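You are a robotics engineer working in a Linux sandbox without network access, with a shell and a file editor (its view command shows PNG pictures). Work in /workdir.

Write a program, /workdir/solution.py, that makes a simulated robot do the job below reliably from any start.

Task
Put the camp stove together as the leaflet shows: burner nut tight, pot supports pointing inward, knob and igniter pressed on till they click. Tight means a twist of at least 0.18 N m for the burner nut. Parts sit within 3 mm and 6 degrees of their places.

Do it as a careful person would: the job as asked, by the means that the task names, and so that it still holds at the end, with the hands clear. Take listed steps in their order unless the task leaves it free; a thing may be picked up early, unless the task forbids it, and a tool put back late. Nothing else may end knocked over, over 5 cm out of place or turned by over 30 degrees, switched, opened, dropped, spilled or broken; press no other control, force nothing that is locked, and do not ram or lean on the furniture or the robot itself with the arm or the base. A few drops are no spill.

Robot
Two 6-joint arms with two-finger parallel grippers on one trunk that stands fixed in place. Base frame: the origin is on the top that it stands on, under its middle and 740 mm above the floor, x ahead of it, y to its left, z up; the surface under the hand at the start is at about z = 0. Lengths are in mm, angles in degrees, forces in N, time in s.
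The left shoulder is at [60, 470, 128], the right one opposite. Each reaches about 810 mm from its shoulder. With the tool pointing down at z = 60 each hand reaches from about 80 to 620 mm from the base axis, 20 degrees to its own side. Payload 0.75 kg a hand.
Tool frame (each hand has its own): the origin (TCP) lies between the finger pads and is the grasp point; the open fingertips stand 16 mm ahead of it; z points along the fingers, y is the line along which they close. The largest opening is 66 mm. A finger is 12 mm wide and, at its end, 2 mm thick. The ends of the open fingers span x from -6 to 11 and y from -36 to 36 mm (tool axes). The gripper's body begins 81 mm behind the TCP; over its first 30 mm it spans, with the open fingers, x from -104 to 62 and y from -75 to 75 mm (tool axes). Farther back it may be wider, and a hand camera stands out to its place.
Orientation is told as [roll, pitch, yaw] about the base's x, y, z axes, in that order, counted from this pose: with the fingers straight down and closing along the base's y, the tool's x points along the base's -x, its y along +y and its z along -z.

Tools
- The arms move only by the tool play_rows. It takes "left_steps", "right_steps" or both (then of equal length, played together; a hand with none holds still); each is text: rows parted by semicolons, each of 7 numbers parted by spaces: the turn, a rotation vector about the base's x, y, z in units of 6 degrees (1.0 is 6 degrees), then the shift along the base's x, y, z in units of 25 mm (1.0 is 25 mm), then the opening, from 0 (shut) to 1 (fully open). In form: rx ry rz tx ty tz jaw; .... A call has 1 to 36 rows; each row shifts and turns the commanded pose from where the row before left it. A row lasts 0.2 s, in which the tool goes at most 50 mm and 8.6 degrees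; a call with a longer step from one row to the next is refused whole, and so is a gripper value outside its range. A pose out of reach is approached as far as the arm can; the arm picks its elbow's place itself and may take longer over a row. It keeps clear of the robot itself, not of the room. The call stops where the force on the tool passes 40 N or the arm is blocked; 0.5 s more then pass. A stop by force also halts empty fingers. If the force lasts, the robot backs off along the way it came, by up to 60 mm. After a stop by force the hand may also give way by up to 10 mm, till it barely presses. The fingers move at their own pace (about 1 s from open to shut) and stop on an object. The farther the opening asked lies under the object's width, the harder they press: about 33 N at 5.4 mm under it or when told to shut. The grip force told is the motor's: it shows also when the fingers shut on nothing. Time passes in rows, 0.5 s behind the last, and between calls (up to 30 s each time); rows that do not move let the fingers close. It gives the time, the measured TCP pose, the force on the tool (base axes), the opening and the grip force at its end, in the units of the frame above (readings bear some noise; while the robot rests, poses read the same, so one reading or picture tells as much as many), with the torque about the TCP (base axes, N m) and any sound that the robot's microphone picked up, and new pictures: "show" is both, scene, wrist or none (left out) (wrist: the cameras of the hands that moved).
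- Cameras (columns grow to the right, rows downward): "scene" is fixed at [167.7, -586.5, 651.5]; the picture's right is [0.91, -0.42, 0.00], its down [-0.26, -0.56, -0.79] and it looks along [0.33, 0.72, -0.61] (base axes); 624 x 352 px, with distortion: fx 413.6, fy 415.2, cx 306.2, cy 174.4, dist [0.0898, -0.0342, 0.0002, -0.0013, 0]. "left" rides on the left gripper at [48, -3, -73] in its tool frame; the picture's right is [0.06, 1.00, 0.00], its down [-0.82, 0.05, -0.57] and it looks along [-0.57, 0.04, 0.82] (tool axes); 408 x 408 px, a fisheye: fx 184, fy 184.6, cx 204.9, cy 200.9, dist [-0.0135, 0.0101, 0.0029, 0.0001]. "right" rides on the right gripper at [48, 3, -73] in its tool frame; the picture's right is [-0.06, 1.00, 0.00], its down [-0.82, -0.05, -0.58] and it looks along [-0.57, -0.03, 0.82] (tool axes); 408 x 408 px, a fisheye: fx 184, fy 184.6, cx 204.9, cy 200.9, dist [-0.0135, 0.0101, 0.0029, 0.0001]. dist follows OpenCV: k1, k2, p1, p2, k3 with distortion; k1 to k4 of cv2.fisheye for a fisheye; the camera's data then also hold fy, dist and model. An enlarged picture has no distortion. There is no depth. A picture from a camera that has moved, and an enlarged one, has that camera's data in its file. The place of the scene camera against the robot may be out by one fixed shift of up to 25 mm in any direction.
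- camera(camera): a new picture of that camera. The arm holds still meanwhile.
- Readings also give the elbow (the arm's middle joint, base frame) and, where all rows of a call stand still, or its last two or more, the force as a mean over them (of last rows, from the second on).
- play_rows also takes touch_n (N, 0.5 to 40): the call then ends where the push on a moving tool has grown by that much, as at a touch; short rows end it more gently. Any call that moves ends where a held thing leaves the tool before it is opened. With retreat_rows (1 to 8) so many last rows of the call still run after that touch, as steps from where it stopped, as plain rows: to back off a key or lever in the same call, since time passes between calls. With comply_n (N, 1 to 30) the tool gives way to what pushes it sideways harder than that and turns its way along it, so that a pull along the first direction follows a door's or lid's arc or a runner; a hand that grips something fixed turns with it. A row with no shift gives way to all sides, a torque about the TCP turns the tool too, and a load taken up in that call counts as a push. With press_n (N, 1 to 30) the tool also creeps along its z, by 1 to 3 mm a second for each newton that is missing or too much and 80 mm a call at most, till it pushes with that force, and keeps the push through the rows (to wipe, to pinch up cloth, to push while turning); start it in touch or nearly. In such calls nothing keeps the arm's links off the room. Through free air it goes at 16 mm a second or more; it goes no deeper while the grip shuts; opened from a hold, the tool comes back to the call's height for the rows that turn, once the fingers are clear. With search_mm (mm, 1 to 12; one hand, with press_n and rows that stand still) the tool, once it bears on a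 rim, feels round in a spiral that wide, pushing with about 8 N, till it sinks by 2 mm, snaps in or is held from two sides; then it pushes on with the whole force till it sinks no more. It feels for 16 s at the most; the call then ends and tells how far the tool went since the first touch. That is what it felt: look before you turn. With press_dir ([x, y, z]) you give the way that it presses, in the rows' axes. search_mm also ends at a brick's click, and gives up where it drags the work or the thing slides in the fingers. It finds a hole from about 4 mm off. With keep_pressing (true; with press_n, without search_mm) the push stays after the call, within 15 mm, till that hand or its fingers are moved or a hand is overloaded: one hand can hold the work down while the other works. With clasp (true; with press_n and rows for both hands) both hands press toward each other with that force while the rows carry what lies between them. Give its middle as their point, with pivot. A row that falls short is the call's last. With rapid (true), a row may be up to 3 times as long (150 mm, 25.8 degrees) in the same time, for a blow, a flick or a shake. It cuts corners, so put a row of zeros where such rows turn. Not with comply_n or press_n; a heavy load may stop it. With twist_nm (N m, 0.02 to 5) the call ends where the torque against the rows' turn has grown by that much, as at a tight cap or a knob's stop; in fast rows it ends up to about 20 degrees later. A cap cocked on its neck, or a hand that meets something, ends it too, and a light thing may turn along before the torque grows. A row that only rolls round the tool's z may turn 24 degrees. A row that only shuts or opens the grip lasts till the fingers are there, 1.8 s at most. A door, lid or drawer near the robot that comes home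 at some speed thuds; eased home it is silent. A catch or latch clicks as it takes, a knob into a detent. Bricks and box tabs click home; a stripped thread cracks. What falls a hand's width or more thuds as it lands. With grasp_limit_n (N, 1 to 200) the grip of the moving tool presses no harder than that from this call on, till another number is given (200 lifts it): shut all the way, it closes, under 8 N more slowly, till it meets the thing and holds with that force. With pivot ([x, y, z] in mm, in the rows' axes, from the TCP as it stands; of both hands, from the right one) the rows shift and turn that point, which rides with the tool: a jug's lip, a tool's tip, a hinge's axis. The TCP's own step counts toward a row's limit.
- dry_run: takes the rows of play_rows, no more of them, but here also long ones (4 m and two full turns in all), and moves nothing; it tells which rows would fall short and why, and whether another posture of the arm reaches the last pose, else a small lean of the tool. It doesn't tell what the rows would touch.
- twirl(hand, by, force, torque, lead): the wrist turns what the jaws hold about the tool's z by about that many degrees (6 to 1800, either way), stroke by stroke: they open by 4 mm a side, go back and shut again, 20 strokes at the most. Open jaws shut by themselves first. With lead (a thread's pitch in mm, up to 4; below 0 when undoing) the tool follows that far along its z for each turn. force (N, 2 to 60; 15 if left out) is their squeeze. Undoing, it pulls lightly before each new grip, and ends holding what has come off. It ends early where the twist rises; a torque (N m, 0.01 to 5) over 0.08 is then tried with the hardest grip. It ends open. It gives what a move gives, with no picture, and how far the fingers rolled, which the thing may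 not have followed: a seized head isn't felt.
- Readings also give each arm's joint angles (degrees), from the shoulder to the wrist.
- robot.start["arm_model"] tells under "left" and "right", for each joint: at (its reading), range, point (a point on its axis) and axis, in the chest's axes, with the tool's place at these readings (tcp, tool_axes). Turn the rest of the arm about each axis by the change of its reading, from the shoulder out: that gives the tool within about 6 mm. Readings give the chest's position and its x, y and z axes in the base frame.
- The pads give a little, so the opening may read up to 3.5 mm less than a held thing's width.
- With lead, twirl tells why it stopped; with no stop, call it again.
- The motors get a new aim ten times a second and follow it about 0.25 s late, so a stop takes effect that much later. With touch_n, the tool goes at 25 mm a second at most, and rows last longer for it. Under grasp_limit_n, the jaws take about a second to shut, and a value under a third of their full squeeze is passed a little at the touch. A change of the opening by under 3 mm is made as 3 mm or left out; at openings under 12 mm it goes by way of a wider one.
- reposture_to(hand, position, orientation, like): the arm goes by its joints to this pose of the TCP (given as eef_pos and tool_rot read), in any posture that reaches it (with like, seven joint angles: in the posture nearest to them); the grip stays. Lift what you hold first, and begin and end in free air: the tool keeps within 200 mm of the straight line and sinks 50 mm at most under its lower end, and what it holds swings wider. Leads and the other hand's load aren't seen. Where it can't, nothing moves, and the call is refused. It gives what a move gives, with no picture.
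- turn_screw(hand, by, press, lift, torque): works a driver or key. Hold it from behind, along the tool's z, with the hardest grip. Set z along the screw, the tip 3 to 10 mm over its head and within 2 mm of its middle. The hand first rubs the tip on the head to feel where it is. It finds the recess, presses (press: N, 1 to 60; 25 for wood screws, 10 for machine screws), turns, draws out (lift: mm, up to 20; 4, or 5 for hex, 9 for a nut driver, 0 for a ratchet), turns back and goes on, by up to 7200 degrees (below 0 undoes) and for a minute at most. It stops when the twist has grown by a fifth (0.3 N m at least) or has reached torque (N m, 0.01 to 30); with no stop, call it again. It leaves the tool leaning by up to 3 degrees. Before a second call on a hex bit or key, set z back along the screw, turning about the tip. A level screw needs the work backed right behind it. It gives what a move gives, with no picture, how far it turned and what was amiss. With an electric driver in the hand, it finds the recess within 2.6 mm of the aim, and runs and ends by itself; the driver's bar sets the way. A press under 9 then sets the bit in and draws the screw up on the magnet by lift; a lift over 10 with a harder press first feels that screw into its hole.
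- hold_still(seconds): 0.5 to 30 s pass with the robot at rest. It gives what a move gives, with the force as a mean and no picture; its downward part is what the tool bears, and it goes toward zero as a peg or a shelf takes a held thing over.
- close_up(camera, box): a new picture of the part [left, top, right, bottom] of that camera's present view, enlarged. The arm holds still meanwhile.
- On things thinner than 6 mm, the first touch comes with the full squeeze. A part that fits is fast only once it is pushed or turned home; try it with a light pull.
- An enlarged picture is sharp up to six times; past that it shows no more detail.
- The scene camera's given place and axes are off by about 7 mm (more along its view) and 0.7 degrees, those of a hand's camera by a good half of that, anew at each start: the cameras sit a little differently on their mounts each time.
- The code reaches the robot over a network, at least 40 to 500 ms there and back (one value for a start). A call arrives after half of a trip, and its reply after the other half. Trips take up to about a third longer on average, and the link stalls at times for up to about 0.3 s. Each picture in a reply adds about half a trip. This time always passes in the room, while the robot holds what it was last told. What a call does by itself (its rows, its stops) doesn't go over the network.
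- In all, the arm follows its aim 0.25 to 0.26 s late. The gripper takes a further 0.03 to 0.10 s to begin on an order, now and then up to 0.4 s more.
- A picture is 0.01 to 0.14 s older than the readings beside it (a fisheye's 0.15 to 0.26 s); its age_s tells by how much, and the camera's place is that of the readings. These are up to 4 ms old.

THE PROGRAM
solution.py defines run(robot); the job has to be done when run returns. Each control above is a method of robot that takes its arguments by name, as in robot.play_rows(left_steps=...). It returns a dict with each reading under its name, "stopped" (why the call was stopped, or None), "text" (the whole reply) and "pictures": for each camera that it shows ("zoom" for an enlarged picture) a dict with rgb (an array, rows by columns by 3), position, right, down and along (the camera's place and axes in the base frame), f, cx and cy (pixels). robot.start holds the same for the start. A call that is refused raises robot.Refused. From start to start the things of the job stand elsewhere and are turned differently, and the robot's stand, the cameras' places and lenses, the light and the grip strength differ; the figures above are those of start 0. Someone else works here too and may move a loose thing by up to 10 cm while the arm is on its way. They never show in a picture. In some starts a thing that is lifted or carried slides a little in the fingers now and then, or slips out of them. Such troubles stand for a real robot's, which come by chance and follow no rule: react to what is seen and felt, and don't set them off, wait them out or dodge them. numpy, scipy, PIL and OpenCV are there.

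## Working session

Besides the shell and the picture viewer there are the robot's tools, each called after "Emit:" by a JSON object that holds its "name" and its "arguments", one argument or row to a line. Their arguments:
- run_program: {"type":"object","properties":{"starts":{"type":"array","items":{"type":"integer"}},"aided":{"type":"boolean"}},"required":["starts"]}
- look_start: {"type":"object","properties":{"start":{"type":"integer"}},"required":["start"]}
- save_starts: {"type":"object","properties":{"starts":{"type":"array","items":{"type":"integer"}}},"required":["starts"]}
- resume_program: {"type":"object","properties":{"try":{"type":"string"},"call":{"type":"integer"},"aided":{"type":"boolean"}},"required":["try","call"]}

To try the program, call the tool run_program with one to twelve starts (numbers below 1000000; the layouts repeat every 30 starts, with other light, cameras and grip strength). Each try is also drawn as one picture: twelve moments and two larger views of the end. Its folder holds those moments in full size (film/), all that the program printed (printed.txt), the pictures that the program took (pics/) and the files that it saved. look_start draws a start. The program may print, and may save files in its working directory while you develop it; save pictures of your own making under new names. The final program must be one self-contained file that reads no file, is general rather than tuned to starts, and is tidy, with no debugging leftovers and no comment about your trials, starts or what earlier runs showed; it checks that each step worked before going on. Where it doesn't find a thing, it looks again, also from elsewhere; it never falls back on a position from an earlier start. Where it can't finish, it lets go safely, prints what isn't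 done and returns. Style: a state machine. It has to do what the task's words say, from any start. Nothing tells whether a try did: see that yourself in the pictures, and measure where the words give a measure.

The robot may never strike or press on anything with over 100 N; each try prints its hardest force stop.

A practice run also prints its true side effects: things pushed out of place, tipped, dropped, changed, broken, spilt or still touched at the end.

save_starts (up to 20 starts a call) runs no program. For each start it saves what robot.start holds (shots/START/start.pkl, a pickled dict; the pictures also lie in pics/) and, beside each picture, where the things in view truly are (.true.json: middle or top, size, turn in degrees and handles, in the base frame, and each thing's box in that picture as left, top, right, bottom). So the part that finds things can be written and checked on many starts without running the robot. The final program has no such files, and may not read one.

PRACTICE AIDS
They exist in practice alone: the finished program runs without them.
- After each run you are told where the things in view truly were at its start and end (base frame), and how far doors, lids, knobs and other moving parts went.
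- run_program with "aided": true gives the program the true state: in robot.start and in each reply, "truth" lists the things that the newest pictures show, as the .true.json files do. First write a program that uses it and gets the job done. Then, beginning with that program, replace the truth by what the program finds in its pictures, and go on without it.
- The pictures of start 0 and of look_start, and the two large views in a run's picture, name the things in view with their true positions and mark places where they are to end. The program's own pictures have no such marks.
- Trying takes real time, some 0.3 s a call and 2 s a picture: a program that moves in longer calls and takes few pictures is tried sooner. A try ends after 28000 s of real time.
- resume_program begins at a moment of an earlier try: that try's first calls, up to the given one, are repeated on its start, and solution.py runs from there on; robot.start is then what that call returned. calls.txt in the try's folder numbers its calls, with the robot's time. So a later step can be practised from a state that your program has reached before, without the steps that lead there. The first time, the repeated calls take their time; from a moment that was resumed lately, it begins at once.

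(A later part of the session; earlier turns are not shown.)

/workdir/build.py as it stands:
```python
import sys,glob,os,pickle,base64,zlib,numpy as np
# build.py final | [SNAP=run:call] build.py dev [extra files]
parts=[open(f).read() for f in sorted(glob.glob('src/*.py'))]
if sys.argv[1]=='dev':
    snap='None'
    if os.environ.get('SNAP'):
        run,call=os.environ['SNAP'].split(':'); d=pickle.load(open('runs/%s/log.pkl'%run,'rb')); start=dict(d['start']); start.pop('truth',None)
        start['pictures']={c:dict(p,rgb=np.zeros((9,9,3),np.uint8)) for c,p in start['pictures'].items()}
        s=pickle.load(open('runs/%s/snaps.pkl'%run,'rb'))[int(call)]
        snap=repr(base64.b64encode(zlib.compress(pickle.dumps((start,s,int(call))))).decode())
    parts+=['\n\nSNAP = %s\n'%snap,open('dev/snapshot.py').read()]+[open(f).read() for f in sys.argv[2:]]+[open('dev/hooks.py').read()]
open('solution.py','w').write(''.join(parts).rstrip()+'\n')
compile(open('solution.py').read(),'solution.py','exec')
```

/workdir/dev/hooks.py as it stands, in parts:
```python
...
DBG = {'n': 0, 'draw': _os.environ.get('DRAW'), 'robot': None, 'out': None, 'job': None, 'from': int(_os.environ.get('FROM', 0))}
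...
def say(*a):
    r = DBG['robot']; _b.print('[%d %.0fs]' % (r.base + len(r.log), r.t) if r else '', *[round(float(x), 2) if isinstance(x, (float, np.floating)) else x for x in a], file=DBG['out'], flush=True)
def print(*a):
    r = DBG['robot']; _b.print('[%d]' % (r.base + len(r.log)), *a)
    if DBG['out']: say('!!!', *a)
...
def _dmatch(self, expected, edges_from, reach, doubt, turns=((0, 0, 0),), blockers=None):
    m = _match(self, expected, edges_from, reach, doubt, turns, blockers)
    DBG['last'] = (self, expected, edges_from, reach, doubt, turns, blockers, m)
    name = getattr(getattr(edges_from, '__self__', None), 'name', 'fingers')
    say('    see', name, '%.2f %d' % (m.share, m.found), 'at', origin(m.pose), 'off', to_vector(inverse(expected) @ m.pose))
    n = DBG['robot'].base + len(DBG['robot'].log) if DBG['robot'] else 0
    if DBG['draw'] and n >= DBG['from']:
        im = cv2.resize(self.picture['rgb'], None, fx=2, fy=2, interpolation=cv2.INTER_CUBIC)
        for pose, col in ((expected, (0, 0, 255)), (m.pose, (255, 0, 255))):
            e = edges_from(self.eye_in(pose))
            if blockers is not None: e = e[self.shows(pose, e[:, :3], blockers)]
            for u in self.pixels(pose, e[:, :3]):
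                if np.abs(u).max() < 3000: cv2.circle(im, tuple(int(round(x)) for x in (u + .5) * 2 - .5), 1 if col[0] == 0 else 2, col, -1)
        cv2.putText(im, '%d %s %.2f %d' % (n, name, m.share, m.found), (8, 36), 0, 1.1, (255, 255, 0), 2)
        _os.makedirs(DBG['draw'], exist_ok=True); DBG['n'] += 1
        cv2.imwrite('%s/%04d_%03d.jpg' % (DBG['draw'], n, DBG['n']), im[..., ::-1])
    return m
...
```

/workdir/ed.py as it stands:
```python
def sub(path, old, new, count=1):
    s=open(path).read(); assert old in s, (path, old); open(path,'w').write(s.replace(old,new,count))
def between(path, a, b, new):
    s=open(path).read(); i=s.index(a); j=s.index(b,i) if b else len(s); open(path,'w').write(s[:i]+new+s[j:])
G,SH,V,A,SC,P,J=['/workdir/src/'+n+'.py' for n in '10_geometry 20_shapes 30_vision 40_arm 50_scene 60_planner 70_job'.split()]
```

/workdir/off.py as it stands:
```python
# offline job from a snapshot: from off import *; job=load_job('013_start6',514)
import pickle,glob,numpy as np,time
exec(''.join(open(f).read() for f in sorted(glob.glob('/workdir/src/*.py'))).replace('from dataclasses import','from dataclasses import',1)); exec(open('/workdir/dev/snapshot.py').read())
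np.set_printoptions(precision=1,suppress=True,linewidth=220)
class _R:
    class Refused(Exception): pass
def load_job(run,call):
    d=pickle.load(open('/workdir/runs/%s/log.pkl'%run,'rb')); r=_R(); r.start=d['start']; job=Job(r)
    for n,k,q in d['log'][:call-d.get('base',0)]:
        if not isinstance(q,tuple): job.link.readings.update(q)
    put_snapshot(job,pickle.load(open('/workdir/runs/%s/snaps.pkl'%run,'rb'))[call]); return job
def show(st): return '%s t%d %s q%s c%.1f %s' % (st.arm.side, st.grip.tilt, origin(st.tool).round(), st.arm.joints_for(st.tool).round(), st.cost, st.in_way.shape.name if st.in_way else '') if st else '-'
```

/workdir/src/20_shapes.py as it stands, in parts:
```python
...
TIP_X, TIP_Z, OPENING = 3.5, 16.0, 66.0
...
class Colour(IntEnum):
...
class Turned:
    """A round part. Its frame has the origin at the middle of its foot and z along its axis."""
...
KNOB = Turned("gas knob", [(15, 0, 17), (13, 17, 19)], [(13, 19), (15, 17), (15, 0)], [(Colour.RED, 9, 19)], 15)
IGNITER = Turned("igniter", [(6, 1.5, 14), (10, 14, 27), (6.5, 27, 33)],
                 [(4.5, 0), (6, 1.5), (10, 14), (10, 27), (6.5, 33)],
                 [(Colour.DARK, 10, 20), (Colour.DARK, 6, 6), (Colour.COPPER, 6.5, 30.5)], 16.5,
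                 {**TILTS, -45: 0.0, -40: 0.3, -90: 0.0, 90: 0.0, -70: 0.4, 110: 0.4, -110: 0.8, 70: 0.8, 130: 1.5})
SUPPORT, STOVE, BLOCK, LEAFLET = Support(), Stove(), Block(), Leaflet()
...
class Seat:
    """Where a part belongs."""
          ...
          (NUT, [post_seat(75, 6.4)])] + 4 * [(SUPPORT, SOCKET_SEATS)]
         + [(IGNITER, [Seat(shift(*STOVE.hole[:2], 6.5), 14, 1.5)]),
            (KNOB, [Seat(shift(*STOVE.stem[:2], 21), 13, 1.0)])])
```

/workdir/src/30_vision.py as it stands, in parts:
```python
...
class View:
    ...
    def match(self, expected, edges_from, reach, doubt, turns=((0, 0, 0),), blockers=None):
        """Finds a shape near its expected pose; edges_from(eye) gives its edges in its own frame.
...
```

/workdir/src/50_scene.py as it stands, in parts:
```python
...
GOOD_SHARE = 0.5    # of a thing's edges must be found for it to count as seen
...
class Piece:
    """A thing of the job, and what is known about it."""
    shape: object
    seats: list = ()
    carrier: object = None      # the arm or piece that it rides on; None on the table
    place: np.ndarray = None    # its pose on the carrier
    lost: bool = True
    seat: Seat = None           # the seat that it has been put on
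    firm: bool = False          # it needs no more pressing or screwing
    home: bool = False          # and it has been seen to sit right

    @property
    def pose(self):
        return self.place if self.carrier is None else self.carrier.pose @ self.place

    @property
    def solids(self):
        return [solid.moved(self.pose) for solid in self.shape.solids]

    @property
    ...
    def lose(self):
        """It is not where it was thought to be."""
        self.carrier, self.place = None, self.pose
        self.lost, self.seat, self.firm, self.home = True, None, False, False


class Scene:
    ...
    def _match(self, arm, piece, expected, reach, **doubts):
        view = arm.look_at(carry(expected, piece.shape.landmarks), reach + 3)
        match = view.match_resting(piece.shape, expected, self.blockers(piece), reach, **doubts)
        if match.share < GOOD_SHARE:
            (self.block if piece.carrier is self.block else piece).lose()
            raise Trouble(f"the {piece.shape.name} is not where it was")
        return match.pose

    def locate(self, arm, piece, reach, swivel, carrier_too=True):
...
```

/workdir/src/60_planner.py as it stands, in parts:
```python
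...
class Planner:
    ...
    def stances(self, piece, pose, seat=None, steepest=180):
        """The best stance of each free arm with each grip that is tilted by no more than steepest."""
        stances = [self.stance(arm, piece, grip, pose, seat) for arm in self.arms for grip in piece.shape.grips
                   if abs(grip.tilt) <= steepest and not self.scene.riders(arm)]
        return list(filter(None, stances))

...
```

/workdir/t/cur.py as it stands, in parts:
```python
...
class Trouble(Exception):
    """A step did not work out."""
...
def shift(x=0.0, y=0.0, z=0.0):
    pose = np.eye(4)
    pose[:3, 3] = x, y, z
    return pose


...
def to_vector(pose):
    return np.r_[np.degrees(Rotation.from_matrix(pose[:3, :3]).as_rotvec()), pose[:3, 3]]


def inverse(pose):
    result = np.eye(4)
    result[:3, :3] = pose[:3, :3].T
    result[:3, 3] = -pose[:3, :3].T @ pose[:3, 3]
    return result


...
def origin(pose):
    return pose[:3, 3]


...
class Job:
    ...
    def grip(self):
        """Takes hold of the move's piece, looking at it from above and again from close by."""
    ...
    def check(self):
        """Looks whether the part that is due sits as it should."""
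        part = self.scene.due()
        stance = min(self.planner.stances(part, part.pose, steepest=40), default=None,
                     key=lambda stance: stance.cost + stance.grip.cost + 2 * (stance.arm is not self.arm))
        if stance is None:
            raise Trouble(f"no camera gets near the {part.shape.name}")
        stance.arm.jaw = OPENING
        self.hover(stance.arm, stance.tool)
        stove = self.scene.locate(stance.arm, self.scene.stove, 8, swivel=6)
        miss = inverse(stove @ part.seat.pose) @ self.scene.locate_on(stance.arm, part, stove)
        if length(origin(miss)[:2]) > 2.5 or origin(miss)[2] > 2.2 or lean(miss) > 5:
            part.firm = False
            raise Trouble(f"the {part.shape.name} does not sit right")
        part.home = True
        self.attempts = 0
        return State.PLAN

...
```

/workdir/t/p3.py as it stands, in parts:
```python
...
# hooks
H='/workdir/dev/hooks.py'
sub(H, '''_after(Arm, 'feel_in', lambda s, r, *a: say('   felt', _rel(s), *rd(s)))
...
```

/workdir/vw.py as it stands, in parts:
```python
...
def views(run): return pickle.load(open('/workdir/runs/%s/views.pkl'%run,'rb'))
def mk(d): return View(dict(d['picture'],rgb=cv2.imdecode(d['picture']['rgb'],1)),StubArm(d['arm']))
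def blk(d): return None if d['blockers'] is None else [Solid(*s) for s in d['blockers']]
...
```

View /workdir/t/m.png

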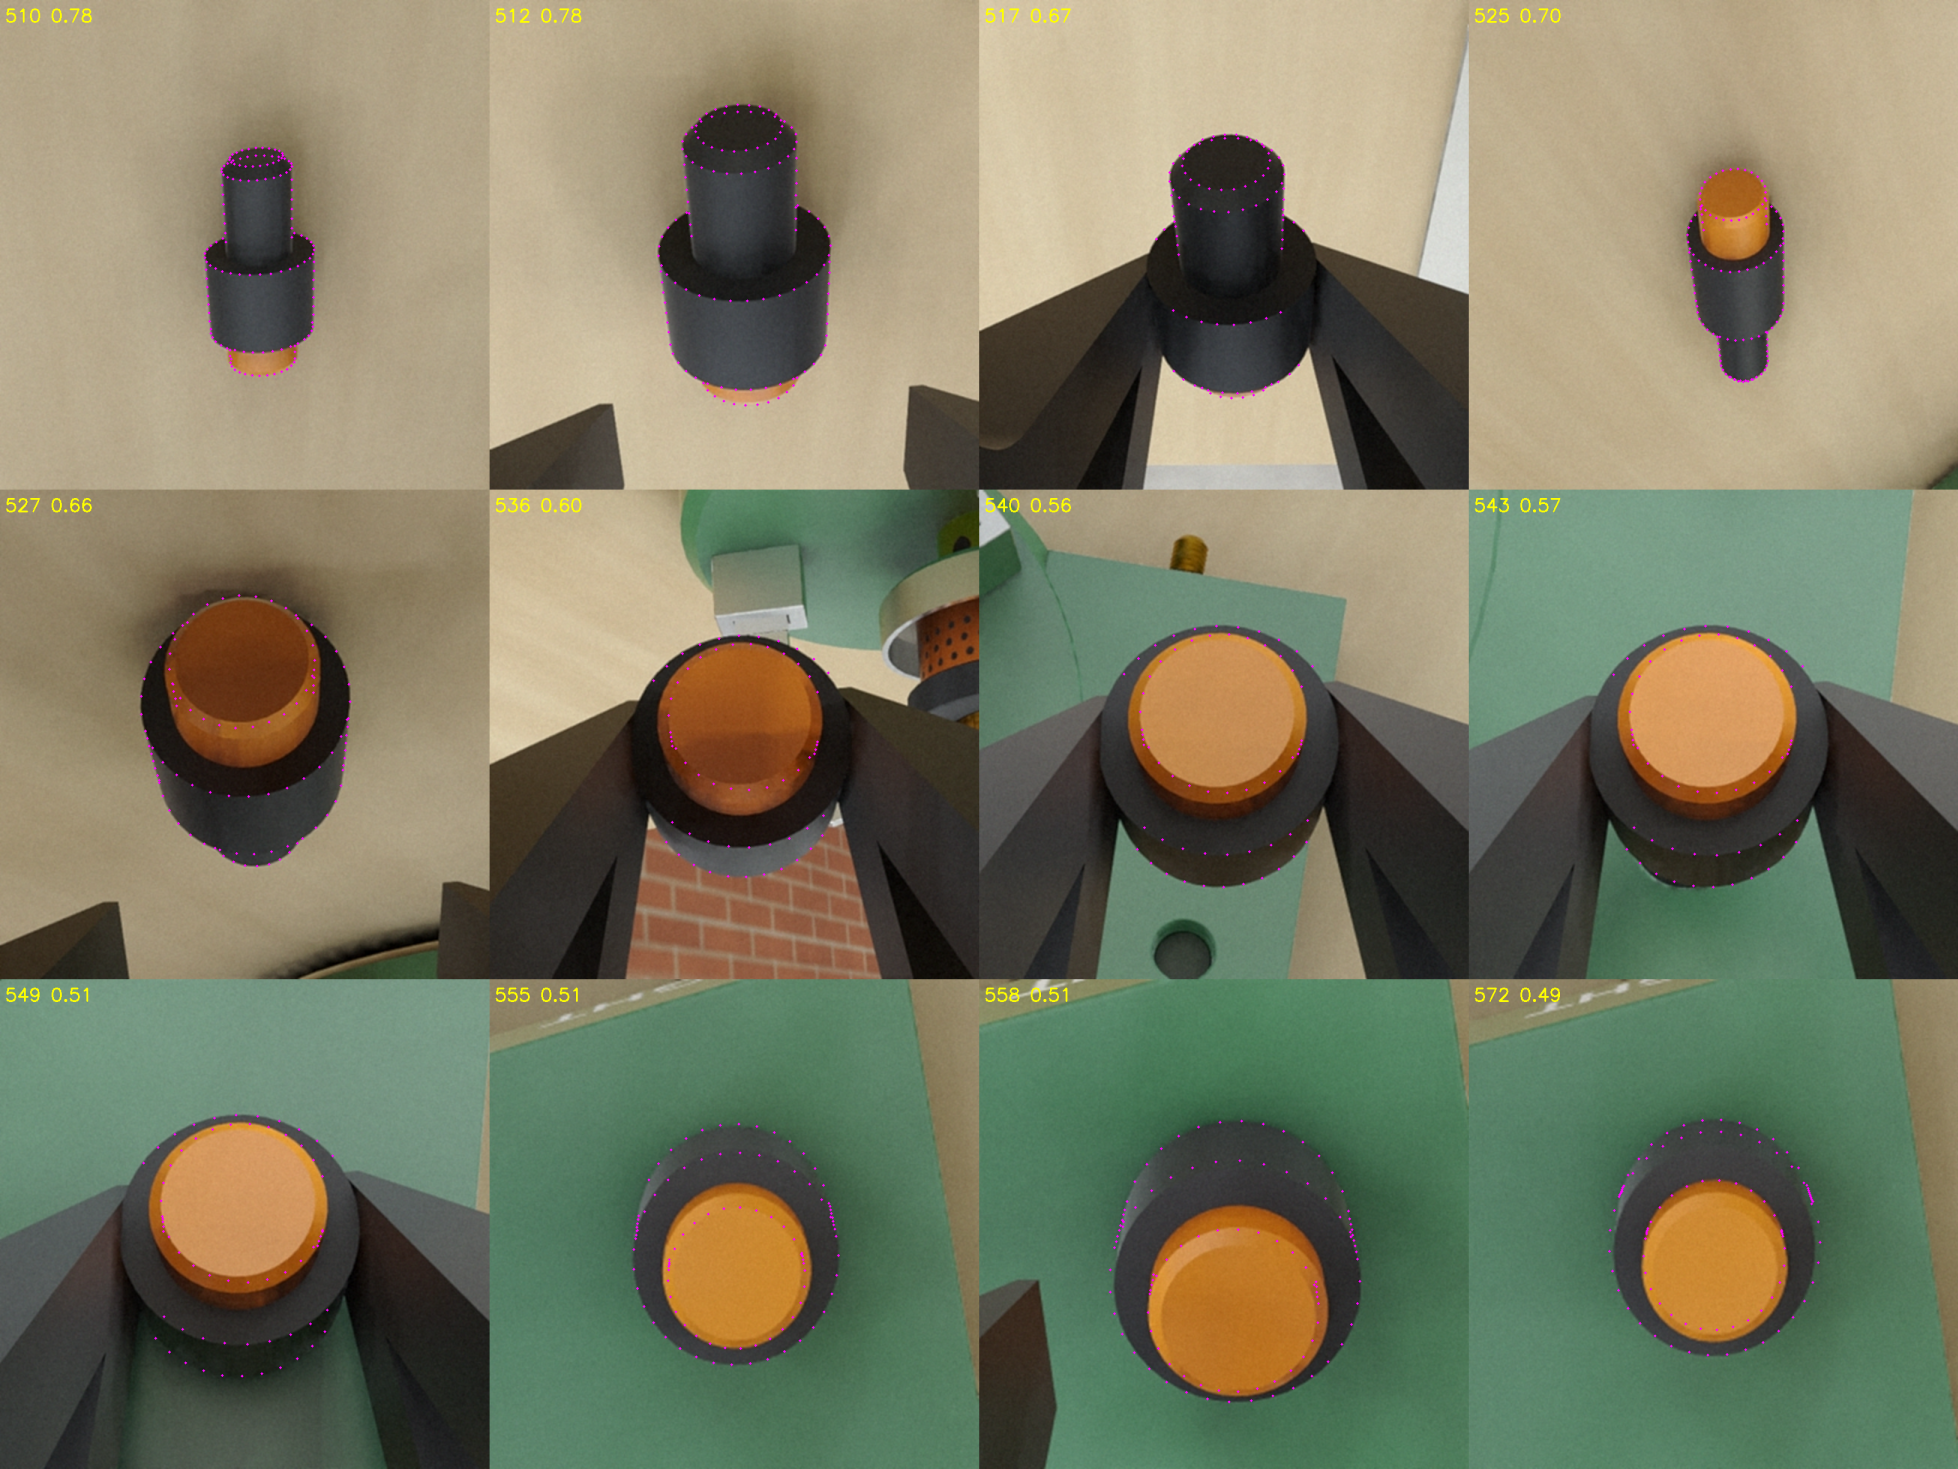

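```bash
cd /workdir && cat > t/v5.py <<'EOF'
from vw import *
np.set_printoptions(precision=2)
A=views('016_start2'); U={}
for d in A:
    if d['name']=='igniter' and d['call']<580: U.setdefault(d['call'],(d,mk(d)))
def test(verbose,r,top,ch,circ,body=27):
    sh=Turned('i',[(6,1.5,14),(10,14,body),(r,body,top-ch)],[(4.5,0),(6,1.5),(10,14),(10,body),(r,body),(r,top-ch)]+[(r-ch,top)]*circ,IGNITER.paint,16.5); S=[]
    for c,(d,v) in U.items():
        m=v.match(d['expected'],sh.edges,d['reach'],d['doubt'],d['turns'],blk(d)); S.append(m.share)
        if verbose: print(c,'%.2f -> %.2f'%(d['share'],m.share),origin(m.pose),to_vector(inverse(d['expected'])@m.pose))
    print(r,top,ch,circ,body,'%.3f'%np.mean(S),np.round(S,2))
for a in ((7,33,1,1),(7,33,1,0),(7,33,.8,1),(6.9,33,1,1),(7,33.4,1,1),(7,32.6,1,1),(7,33,1,1,26.6),(7,33,1,1,27.4)): test(0,*a)
test(1,7,33,1,1)
EOF
python3 - < t/v5.py
```

```text
7 33 1 1 27 0.824 [0.8  0.81 0.69 0.83 0.87 0.81 0.9  0.93 0.86 0.79 0.81 0.79]
7 33 1 0 27 0.824 [0.79 0.81 0.69 0.83 0.86 0.86 0.87 0.89 0.83 0.81 0.85 0.81]
7 33 0.8 1 27 0.712 [0.8  0.79 0.66 0.78 0.72 0.69 0.69 0.7  0.64 0.69 0.7  0.67]
6.9 33 1 1 27 0.736 [0.79 0.81 0.69 0.79 0.74 0.71 0.79 0.77 0.74 0.64 0.7  0.67]
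7 33.4 1 1 27 0.783 [0.77 0.74 0.66 0.75 0.78 0.8  0.88 0.87 0.83 0.78 0.77 0.77]
7 32.6 1 1 27 0.752 [0.72 0.74 0.69 0.73 0.75 0.71 0.8  0.84 0.81 0.76 0.73 0.74]
7 33 1 1 26.6 0.761 [0.72 0.73 0.63 0.72 0.77 0.77 0.84 0.84 0.83 0.77 0.75 0.76]
7 33 1 1 27.4 0.744 [0.75 0.75 0.66 0.72 0.74 0.69 0.78 0.83 0.82 0.76 0.7  0.73]
510 0.78 -> 0.80 [ 510.89 -202.53    8.51] [-0.09 -0.08 -0.    1.49  1.05 -1.01]
512 0.78 -> 0.81 [ 510.68 -202.29    8.38] [-0.06 -0.12 -0.    1.62  0.25 -0.27]
517 0.67 -> 0.69 [ 513.46 -203.39  130.76] [ 0.17 -0.13  0.    0.37  0.31  0.21]
525 0.70 -> 0.83 [315.6    6.     8.48] [ 0.26  0.04  0.    1.52 -2.    1.03]
527 0.66 -> 0.87 [315.94   6.18   8.66] [-0.1   0.02  0.    1.34  0.31  1.1 ]
536 0.60 -> 0.81 [319.27   8.46 133.48] [-0.02 -0.21 -0.   -0.22  0.27  0.58]
540 0.56 -> 0.90 [177.92 -90.21 130.89] [1.52 0.11 0.   0.06 0.37 0.38]
543 0.57 -> 0.93 [177.3  -89.06  31.86] [1.62 0.12 0.   0.07 0.41 0.46]
549 0.51 -> 0.86 [176.87 -86.5    8.86] [ 1.57 -0.06  0.    0.15  0.39  0.44]
555 0.51 -> 0.79 [176.87 -87.76   8.42] [-0.05  0.18  0.   -0.11  1.26 -0.71]
558 0.51 -> 0.81 [177.06 -87.53   8.82] [-0.54 -0.78 -0.    0.15  2.39  0.43]
572 0.49 -> 0.79 [177.06 -87.57   7.62] [-0.04  0.1   0.   -0.19 -0.03  0.  ]
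7 33 1 1 27 0.824 [0.8  0.81 0.69 0.83 0.87 0.81 0.9  0.93 0.86 0.79 0.81 0.79]
```

```bash
cd /workdir && cat > t/p5.py <<'EOF'
from ed import *
sub(SH, '''[(6, 1.5, 14), (10, 14, 27), (6.5, 27, 33)],
                 [(4.5, 0), (6, 1.5), (10, 14), (10, 27), (6.5, 33)],
                 [(Colour.DARK, 10, 20), (Colour.DARK, 6, 6), (Colour.COPPER, 6.5, 30.5)], 16.5,''',
'''[(6, 1.5, 14), (10, 14, 27), (7, 27, 32), (6, 32, 33)],
                 [(4.5, 0), (6, 1.5), (10, 14), (10, 27), (7, 27), (7, 32), (6, 33)],
                 [(Colour.DARK, 10, 20), (Colour.DARK, 6, 6), (Colour.COPPER, 7, 30)], 16.5,''')
sub(SH, '''Seat(shift(*STOVE.hole[:2], 6.5), 14, 1.5)''', '''Seat(shift(*STOVE.hole[:2], 7.5), 13, 1.1)''')
sub(SC, '''    home: bool = False          # and it has been seen to sit right
''', '''    home: bool = False          # and it has been seen to sit right
    misses: int = 0             # looks in a row that did not find it
''')
sub(SC, '''        if match.share < GOOD_SHARE:
            (self.block if piece.carrier is self.block else piece).lose()
            raise Trouble(f"the {piece.shape.name} is not where it was")
        return match.pose
''', '''        piece.misses = 0 if match.share > GOOD_SHARE else piece.misses + 1
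        if piece.misses:
            if piece.seat is None or piece.misses > 3:
                (self.block if piece.carrier is self.block else piece).lose()
            raise Trouble(f"the {piece.shape.name} is not seen where it was")
        return match.pose
''')
between(J, '''        stance = min(self.planner.stances(part, part.pose, steepest=40)''', '''        stance.arm.jaw = OPENING''', '''        stances = sorted(self.planner.stances(part, part.pose, steepest=40),
                         key=lambda stance: stance.cost + stance.grip.cost + 2 * (stance.arm is not self.arm))
        if not stances:
            raise Trouble(f"no camera gets near the {part.shape.name}")
        stance = stances[2 * part.misses % len(stances)]
''')
H='/workdir/dev/hooks.py'
sub(H, '''    say('    see', name,''', '''    if not (reach[0] == 12 and reach[1] == 1.5) or m.share > DBG['narrow'] + .06: say('    see', name,''')
sub(H, '''    name = getattr(getattr(edges_from''', '''    if not (reach[0] == 12 and reach[1] == 1.5): DBG['narrow'] = m.share
    name = getattr(getattr(edges_from''')
EOF
python3 - < t/p5.py; python3 build.py dev
```

```text
(no output)
```

Emit:
{"name": "run_program", "arguments": {
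  "starts": [0,1,6],
  "aided": true
}}

```text
start 0: the program ran to its end; ended at 1898 s after 958 calls; force stops 0; side effects: none; picture: runs/017_start0/film.png
truly, at the start (base frame, mm): camp stove base middle [452.0, 102.0, 43.0], turned -121.0 degrees; brass air collar middle [229.0, 30.0, 9.0], turned 9.0 degrees; wind guard middle [295.0, 286.0, 7.0], turned -124.0 degrees; copper burner head middle [503.0, -64.0, 12.0], turned -4.0 degrees; flame disc middle [203.0, 301.0, 5.0], turned -80.0 degrees; pot support middle [359.0, -166.0, 43.0], turned 93.0 degrees; pot support middle [363.0, -234.0, 43.0], turned -87.0 degrees; pot support middle [424.0, -162.0, 43.0], turned 93.0 degrees; pot support middle [428.0, -230.0, 43.0], turned -87.0 degrees; burner nut middle [534.0, 325.0, 6.0], turned 3.0 degrees; red gas knob middle [480.0, 349.0, 10.0], turned 175.0 degrees; push igniter middle [302.0, -147.0, 10.0], turned 57.0 degrees; slotted wooden block middle [426.0, -196.0, 10.0], turned -87.0 degrees
truly, at the end (base frame, mm): camp stove base middle [190.0, 13.0, 43.0], turned 161.0 degrees; brass air collar middle [183.0, -8.0, 31.0], turned -40.0 degrees; wind guard middle [183.0, -8.0, 47.0], turned 168.0 degrees; copper burner head middle [183.0, -8.0, 54.0], turned -34.0 degrees; flame disc middle [183.0, -9.0, 70.0], turned -96.0 degrees; pot support middle [139.0, -31.0, 61.0], turned -154.0 degrees; pot support middle [205.0, -53.0, 61.0], turned -64.0 degrees; pot support middle [161.0, 35.0, 61.0], turned 116.0 degrees; pot support middle [226.0, 14.0, 61.0], turned 26.0 degrees; burner nut middle [183.0, -9.0, 81.0], turned -112.0 degrees; red gas knob middle [189.0, 99.0, 31.0], turned -144.0 degrees; push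 igniter middle [244.0, 80.0, 24.0], turned -10.0 degrees; slotted wooden block middle [425.0, -196.0, 10.0], turned -86.0 degrees
[117] drag: the stove base is not seen where it was
[480] tap: the pot support does not go in
[809] tap: the gas knob does not go in
[883] tap: the gas knob does not go in
[909] check: no camera gets near the burner nut
[912] check: no camera gets near the burner nut
[915] check: no camera gets near the burner nut
[918] check: no camera gets near the burner nut
[921] check: no camera gets near the burner nut
[924] check: no camera gets near the burner nut
[927] check: no camera gets near the burner nut
[930] check: no camera gets near the burner nut
[933] check: no camera gets near the burner nut
[936] check: no camera gets near the burner nut
[939] check: no camera gets near the burner nut
[942] check: no camera gets near the burner nut
[945] check: no camera gets near the burner nut
[948] check: no camera gets near the burner nut
[951] check: no camera gets near the burner nut
[954] check: no camera gets near the burner nut
[958] Not done: burner nut, pot support, pot support, pot support, pot support, igniter.
cpu 192 s, 958 calls

start 1: the program ran to its end; ended at 1061 s after 436 calls; force stops 0; side effects: none; picture: runs/017_start1/film.png
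truly, at the start (base frame, mm): camp stove base middle [371.0, -90.0, 43.0], turned 98.0 degrees; brass air collar middle [421.0, 230.0, 9.0], turned -23.0 degrees; wind guard middle [367.0, 101.0, 7.0], turned -114.0 degrees; copper burner head middle [578.0, -150.0, 12.0], turned -117.0 degrees; flame disc middle [468.0, 142.0, 5.0], turned 157.0 degrees; pot support middle [368.0, -285.0, 43.0], turned 86.0 degrees; pot support middle [364.0, -353.0, 43.0], turned -94.0 degrees; pot support middle [433.0, -289.0, 43.0], turned 86.0 degrees; pot support middle [429.0, -357.0, 43.0], turned -94.0 degrees; burner nut middle [487.0, 81.0, 6.0], turned -171.0 degrees; red gas knob middle [568.0, 158.0, 10.0], turned -53.0 degrees; push igniter middle [274.0, -286.0, 10.0], turned -55.0 degrees; slotted wooden block middle [431.0, -323.0, 10.0], turned -94.0 degrees; leaflet middle [717.0, -138.0, 133.0], turned -91.0 degrees
truly, at the end (base frame, mm): camp stove base middle [169.0, -28.0, 43.0], turned 99.0 degrees; brass air collar middle [146.0, -32.0, 31.0], turned -6.0 degrees; wind guard middle [146.0, -32.0, 46.0], turned -124.0 degrees; copper burner head middle [146.0, -32.0, 54.0], turned -96.0 degrees; flame disc middle [145.0, -32.0, 70.0], turned 155.0 degrees; pot support middle [368.0, -285.0, 43.0], turned 86.0 degrees; pot support middle [364.0, -353.0, 43.0], turned -94.0 degrees; pot support middle [433.0, -289.0, 43.0], turned 86.0 degrees; pot support middle [429.0, -357.0, 43.0], turned -94.0 degrees; burner nut middle [146.0, -32.0, 81.0], turned 140.0 degrees; red gas knob middle [568.0, 158.0, 10.0], turned -53.0 degrees; push igniter middle [274.0, -286.0, 10.0], turned -55.0 degrees; slotted wooden block middle [431.0, -323.0, 10.0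], turned -94.0 degrees
[395] check: no camera gets near the burner nut
[398] check: no camera gets near the burner nut
[401] check: no camera gets near the burner nut
[404] check: no camera gets near the burner nut
[407] check: no camera gets near the burner nut
[410] check: no camera gets near the burner nut
[413] check: no camera gets near the burner nut
[416] check: no camera gets near the burner nut
[419] check: no camera gets near the burner nut
[422] check: no camera gets near the burner nut
[425] check: no camera gets near the burner nut
[428] check: no camera gets near the burner nut
[431] check: no camera gets near the burner nut
[436] Not done: burner nut, pot support, pot support, pot support, pot support, igniter, gas knob.
cpu 164 s, 436 calls

start 6: the program ran to its end; ended at 1125 s after 651 calls; force stops 0; side effects: none; picture: runs/017_start6/film.png
truly, at the start (base frame, mm): camp stove base middle [320.0, -22.0, 43.0], turned -89.0 degrees; brass air collar middle [83.0, 107.0, 9.0], turned 147.0 degrees; wind guard middle [325.0, 135.0, 7.0], turned 6.0 degrees; copper burner head middle [182.0, 195.0, 12.0], turned 1.0 degrees; flame disc middle [134.0, 10.0, 5.0], turned -2.0 degrees; pot support middle [266.0, -215.0, 43.0], turned 96.0 degrees; pot support middle [273.0, -282.0, 43.0], turned -84.0 degrees; pot support middle [330.0, -207.0, 43.0], turned 96.0 degrees; pot support middle [338.0, -275.0, 43.0], turned -84.0 degrees; burner nut middle [340.0, 273.0, 6.0], turned 68.0 degrees; red gas knob middle [410.0, 239.0, 10.0], turned -68.0 degrees; push igniter middle [359.0, -132.0, 10.0], turned -167.0 degrees; leaflet middle [583.0, 125.0, 133.0], turned -85.0 degrees; slotted wooden block middle [334.0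, -241.0, 10.0], turned -84.0 degrees
truly, at the end (base frame, mm): camp stove base middle [243.0, -30.0, 43.0], turned -85.0 degrees; brass air collar middle [265.0, -29.0, 31.0], turned 119.0 degrees; wind guard middle [265.0, -29.0, 46.0], turned -2.0 degrees; copper burner head middle [265.0, -29.0, 54.0], turned 3.0 degrees; flame disc middle [265.0, -29.0, 70.0], turned -21.0 degrees; pot support middle [297.0, 9.0, 61.0], turned 50.0 degrees; pot support middle [234.0, -66.0, 61.0], turned -130.0 degrees; pot support middle [228.0, 3.0, 61.0], turned 140.0 degrees; pot support middle [303.0, -60.0, 61.0], turned -40.0 degrees; burner nut middle [265.0, -29.0, 81.0], turned 22.0 degrees; red gas knob middle [164.0, -65.0, 31.0], turned -75.0 degrees; push igniter middle [159.0, -7.0, 24.0], turned 119.0 degrees; slotted wooden block middle [334.0, -241.0, 10.0], turned -84.0 degrees; spare gas cartridge middle [650.0, -520.0, 51.0], turned -69.0 degrees
[651] The stove is put together.
cpu 153 s, 651 calls
```

```bash
cd /workdir; cat runs/017_start0/say.txt | grep -v truth | cut -c1-150 | awk 'NR>=75 && NR<=125'; echo; grep -n "RUN_DOWN\|TIGHTEN\|roll \|burner nut" runs/017_start6/say.txt | grep -v truth| cut -c1-140 | tail -42
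```

```text
[54 120s]     seek GREY 0.3 [  27.7 -417.7] 0
[54 120s]     seek DARK 0.33 [ 197.7 -615.7] 0
[54 120s]     seek BRASS 0.3 [   9.7 -409.7] 0
[54 120s]     seek RED 0.3 [  13.7 -401.7] 0
[57 127s]     seek GREY 0.3 [388.2 151.7] 0
[57 127s]     seek DARK 0.98 [194.2 299.7] 0
[58 127s]     see flame disc 0.74 92 at [194.4 303.4  -1. ] off [ 0.4  0.2  0.   0.2  3.7 -1. ]
[58 127s]     seek BRASS 0.48 [522.2 321.7] 0
[59 127s]     see air collar 0.41 22 at [525.8 330.1  -0.5] off [-0.  -0.2  0.   3.6  8.4 -0.5]
[59 127s]     see burner nut 0.79 42 at [523.1 329.3   2.4] off [ 0.2 -0.4 -0.   0.9  7.6  2.4]
[59 127s]     seek RED 0.3 [22.2 29.7] 0
[61 132s]     seek GREY 0.94 [286.9 288.8] 0
[62 132s]     see wind guard 0.76 143 at [287.2 288.5  -0.6] off [ 0.2 -0.1  0.   0.3 -0.3 -0.6]
[62 132s]     seek RED 0.92 [672.9 218.8] 0
[63 132s]     see gas knob 0.39 46 at [688.6 220.6  -1.1] off [ 0.2  1.  -0.  15.7  1.8 -1.1]
[65 136s]     seek RED 0.95 [465.7 344.7] 0
[66 136s]     see gas knob 0.87 110 at [471.8 355.   -1.7] off [ 0.3  0.3 -0.   6.  10.3 -1.7]
[72 146s]   missing [] leaflet [624.  54.   0.]
[72 146s] PLAN LIFT air collar seat left t10 [225.  29.  22.] q[97. -1. 45. -3.] c0.0 -> left t10 [467.  93.  44.] q[69. -0. 60. -7.] c0.1
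[72 146s] GRIP
[74 156s]     see air collar 0.88 88 at [223.3  31.4  -0.9] off [ 0.1  0.1 -0.  -0.9  0.8 -0.9]
[76 160s]     see air collar 0.88 87 at [222.9  31.5  -0.7] off [-0.2  0.1 -0.  -0.4  0.1 -0.7]
[77 163s]    settle [ 0.1  0.  -0.3]
[78 165s]    jaw 0 F [-0.9  2.8  2.8] tw -0.071 w 22.4
[78 165s] LIFT
[81 171s]     see air collar 0.87 53 at [223.6  29.5 120.7] off [ 0.3 -0.1  0.   0.5  0.2  0.7]
[81 171s] APPROACH
[83 174s]     see stove base 0.96 176 at [465.4  94.2  -0.3] off [-0.   0.  -0.   0.6 -0.6 -0.3]
[84 174s]     see air collar 0.98 59 at [465.8  96.9 120. ] off [ 0.   0.1 -0.   0.   0.  -0.1]
[85 178s] ALIGN
[86 178s]     see stove base 0.95 139 at [465.5  94.3  -0.6] off [-0.1  0.1 -0.  -0.1  0.  -0.6]
[87 178s]     see air collar 0.98 59 at [463.   91.7  93.6] off [ 0.  0. -0. -0.  0.  0.]
[87 178s] TAP
[88 181s]    settle [ 0.8  0.2 -0.3]
[89 183s]    touch [-0.1  0.1  0.  -0.5 -0.3 58.7] F [-3.4  2.7  0.5] tw -0.028 w 22.4
[90 185s]    touch [-0.1  0.2 -0.  -0.6  0.3 56. ] F [-2.3  1.8  0.4] tw 0.019 w 22.4
[90 185s] LOWER
[91 189s]    touch [-0.   0.1 -0.1  0.1 -0.4  0.7] F [ 1.  -0.9  0.8] tw 0.004 w 22.4
[92 192s]    press 3 [-0.1 -0.1 -0.1 -0.1 -0.5 -0.8] F [0.5 0.2 4.9] tw -0.027 w 22.4
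[93 192s]     see air collar 0.95 29 at [464.9  94.6  20.6] off [ 0.1  0.5  0.  -0.3  0.   0.2]
[96 198s] CHECK
[98 200s]     see stove base 0.95 201 at [465.7  94.3  -0.1] off [-0.1  0.   0.  -0.1  0.2 -0.1]
[99 200s]     see air collar 0.87 55 at [465.5  94.6  20.4] off [-0.7 -0.   0.  -0.1 -0.4 -1.4]
[99 200s] PLAN DRAG stove base table left t10 [467.  93.  77.] q[65. -0. 65. -7.] c0.0 -> left t10 [251. -11.  77.] q[ 77.   5.  62. -36.] c0.0
[99 200s] GRIP
[101 212s]     see stove base 0.95 205 at [465.5  94.3  -0. ] off [-0.1  0.   0.   0.1 -0.2 -0. ]
[103 216s]     see stove base 0.95 149 at [465.6  94.3  -0.5] off [-0.   0.  -0.  -0.   0.1 -0.5]
[111 231s]    settle [-0.5  0.5 -1.2]
[112 232s]    jaw 0 F [ 2.3 -2.5 -1.7] tw -0.022 w 8.7
[112 232s] DRAG
[113 238s]    <play_rows> stopped in row 22 (left hand): the held thing left the tool; the commanded pose is now the measured one stopped in row 22 (l

260:[232 380s]     see burner nut 0.88 56 at [272.4 -20.7 113.6] off [ 0.2  0.   0.  -0.   0.   0.1]
264:[235 383s]     see burner nut 0.90 57 at [274.1 -23.   96.5] off [-0.1  0.  -0.   0.1 -0.  -0.2]
286:[248 398s]     see burner nut 0.90 57 at [273.  -21.8  90.1] off [ 0.6 -0.7  0.   0.1  0.1 -0.1]
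306:[261 414s]     see burner nut 0.90 57 at [271.  -18.9  90.1] off [ 0.1 -0.   0.   0.   0.  -0. ]
321:[270 426s]     see burner nut 0.89 56 at [272.5 -18.8  81.7] off [-0.1  0.2  0.  -0.  -0.  -0. ]
322:[273 430s] PLAN RUN_DOWN burner nut seat right t0 [273. -19. 101.] q[  70.    2.   81. -147.] c0.0 -> -
325:[278 448s]     see burner nut 0.77 72 at [272.8 -19.7  81.3] off [-0.  -0.2  0.   0.  -0.1  0.4]
327:[281 451s]     see burner nut 0.78 72 at [272.8 -19.9  81.4] off [ 0.1 -0.1  0.   0.2 -0.  -0.1]
330:[284 456s] RUN_DOWN
333:[286 463s]    roll 150 at 148.9 [-5.2 -0.6 82.8] F [ 3.1  6.1 12.6] tw 0.048 w 23.9
336:[291 469s]     see burner nut 0.84 79 at [272.9 -20.2  80.3] off [ 0.1 -0.3  0.   0.1 -0.4 -1.4]
339:[294 474s] RUN_DOWN
343:[296 483s]    roll 150 at 148.7 [ 0.5 -0.5 81.5] F [ 1.3  2.1 10.8] tw 0.038 w 23.9
346:[301 489s]     see burner nut 0.85 79 at [271.6 -23.8  79.7] off [ 0.1 -0.3 -0.   0.4  0.5 -0.7]
349:[303 492s] RUN_DOWN
352:[305 502s]    roll 150 at 149.0 [-3.7  0.5 83.2] F [3.6 7.1 8.2] tw 0.040 w 23.9
355:[310 508s]     see burner nut 0.82 77 at [271.5 -23.8  78.5] off [ 0.1 -0.3  0.   0.1 -0.3 -1.2]
358:[313 512s] RUN_DOWN
361:[315 518s]    roll 150 at 148.9 [-4.5 -0.5 81.8] F [5.8 8.9 8.9] tw 0.088 w 23.9
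364:[320 524s]     see burner nut 0.80 75 at [270.6 -25.   77.2] off [ 0.  -0.1 -0.   0.1 -0.3 -1.3]
367:[324 530s] RUN_DOWN
370:[326 544s]    roll 150 at 149.1 [-5.6 -0.5 79.7] F [ 5.3 11.6  7.8] tw 0.038 w 23.9
373:[331 550s]     see burner nut 0.77 73 at [269.8 -26.1  76.4] off [ 0.1 -0.3 -0.   0.2 -0.3 -0.8]
376:[334 554s] RUN_DOWN
379:[336 564s]    roll 150 at 148.9 [-3.9 -0.5 79.7] F [ 6.  10.4  7.6] tw 0.020 w 23.9
382:[341 570s]     see burner nut 0.79 74 at [268.8 -27.8  75.6] off [-0.   0.1  0.   0.  -0.3 -0.9]
385:[343 573s] RUN_DOWN
388:[345 589s]    roll 150 at 148.7 [-5.4 -0.6 78.3] F [ 5.6 11.8  8.1] tw 0.048 w 23.9
391:[350 594s]     see burner nut 0.79 59 at [267.9 -28.8  74.7] off [ 0.2 -0.  -0.   0.1 -0.2 -0.8]
394:[352 598s] RUN_DOWN
398:[354 606s]    roll 150 at -12.6 [ 5.2 -1.3 78.8] F [-3.1 -5.   0.4] tw -0.119 w 23.9
401:[359 611s]     see burner nut 0.85 54 at [267.9 -29.6  73.7] off [-0.1 -0.5 -0.   0.3 -0.5 -1. ]
404:[362 616s] TIGHTEN
407:[364 619s]    roll -147 at -147.4 [ 0.1 -0.1 80.1] F [ 1.6  2.5 11.5] tw 0.091 w 23.9
409:[365 620s]    roll -142 at -142.4 [ 0.2 -0.  80.1] F [ 0.9  3.2 12.5] tw 0.211 w 23.9
410:[366 621s]    roll -139 at -139.8 [ 0.2 -0.1 80. ] F [ 1.8  4.2 11. ] tw 0.241 w 23.9
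411:[367 622s]    roll -137 at -137.8 [ 0.3 -0.1 80. ] F [ 2.   4.9 12. ] tw 0.240 w 23.9
412:[368 623s]    roll -135 at -136.0 [ 0.3 -0.  80. ] F [ 1.3  3.6 11.1] tw 0.230 w 23.9
413:[369 625s]    roll -133 at -134.1 [-0.  -0.2 80.1] F [ 1.3  3.1 10.6] tw 0.240 w 23.9
414:[370 626s]    roll -131 at -132.2 [-0.  -0.1 80.1] F [ 2.   4.3 10.9] tw 0.339 w 23.9
418:[377 636s]     see burner nut 0.66 60 at [267.3 -29.   75.9] off [ 1.4  1.7  0.   0.1 -0.4  2.9]
686:[633 1080s]     see burner nut 0.76 50 at [267.9 -28.7  73.6] off [ 0.5 -1.2 -0.   0.5  0.2 -2.7]
```

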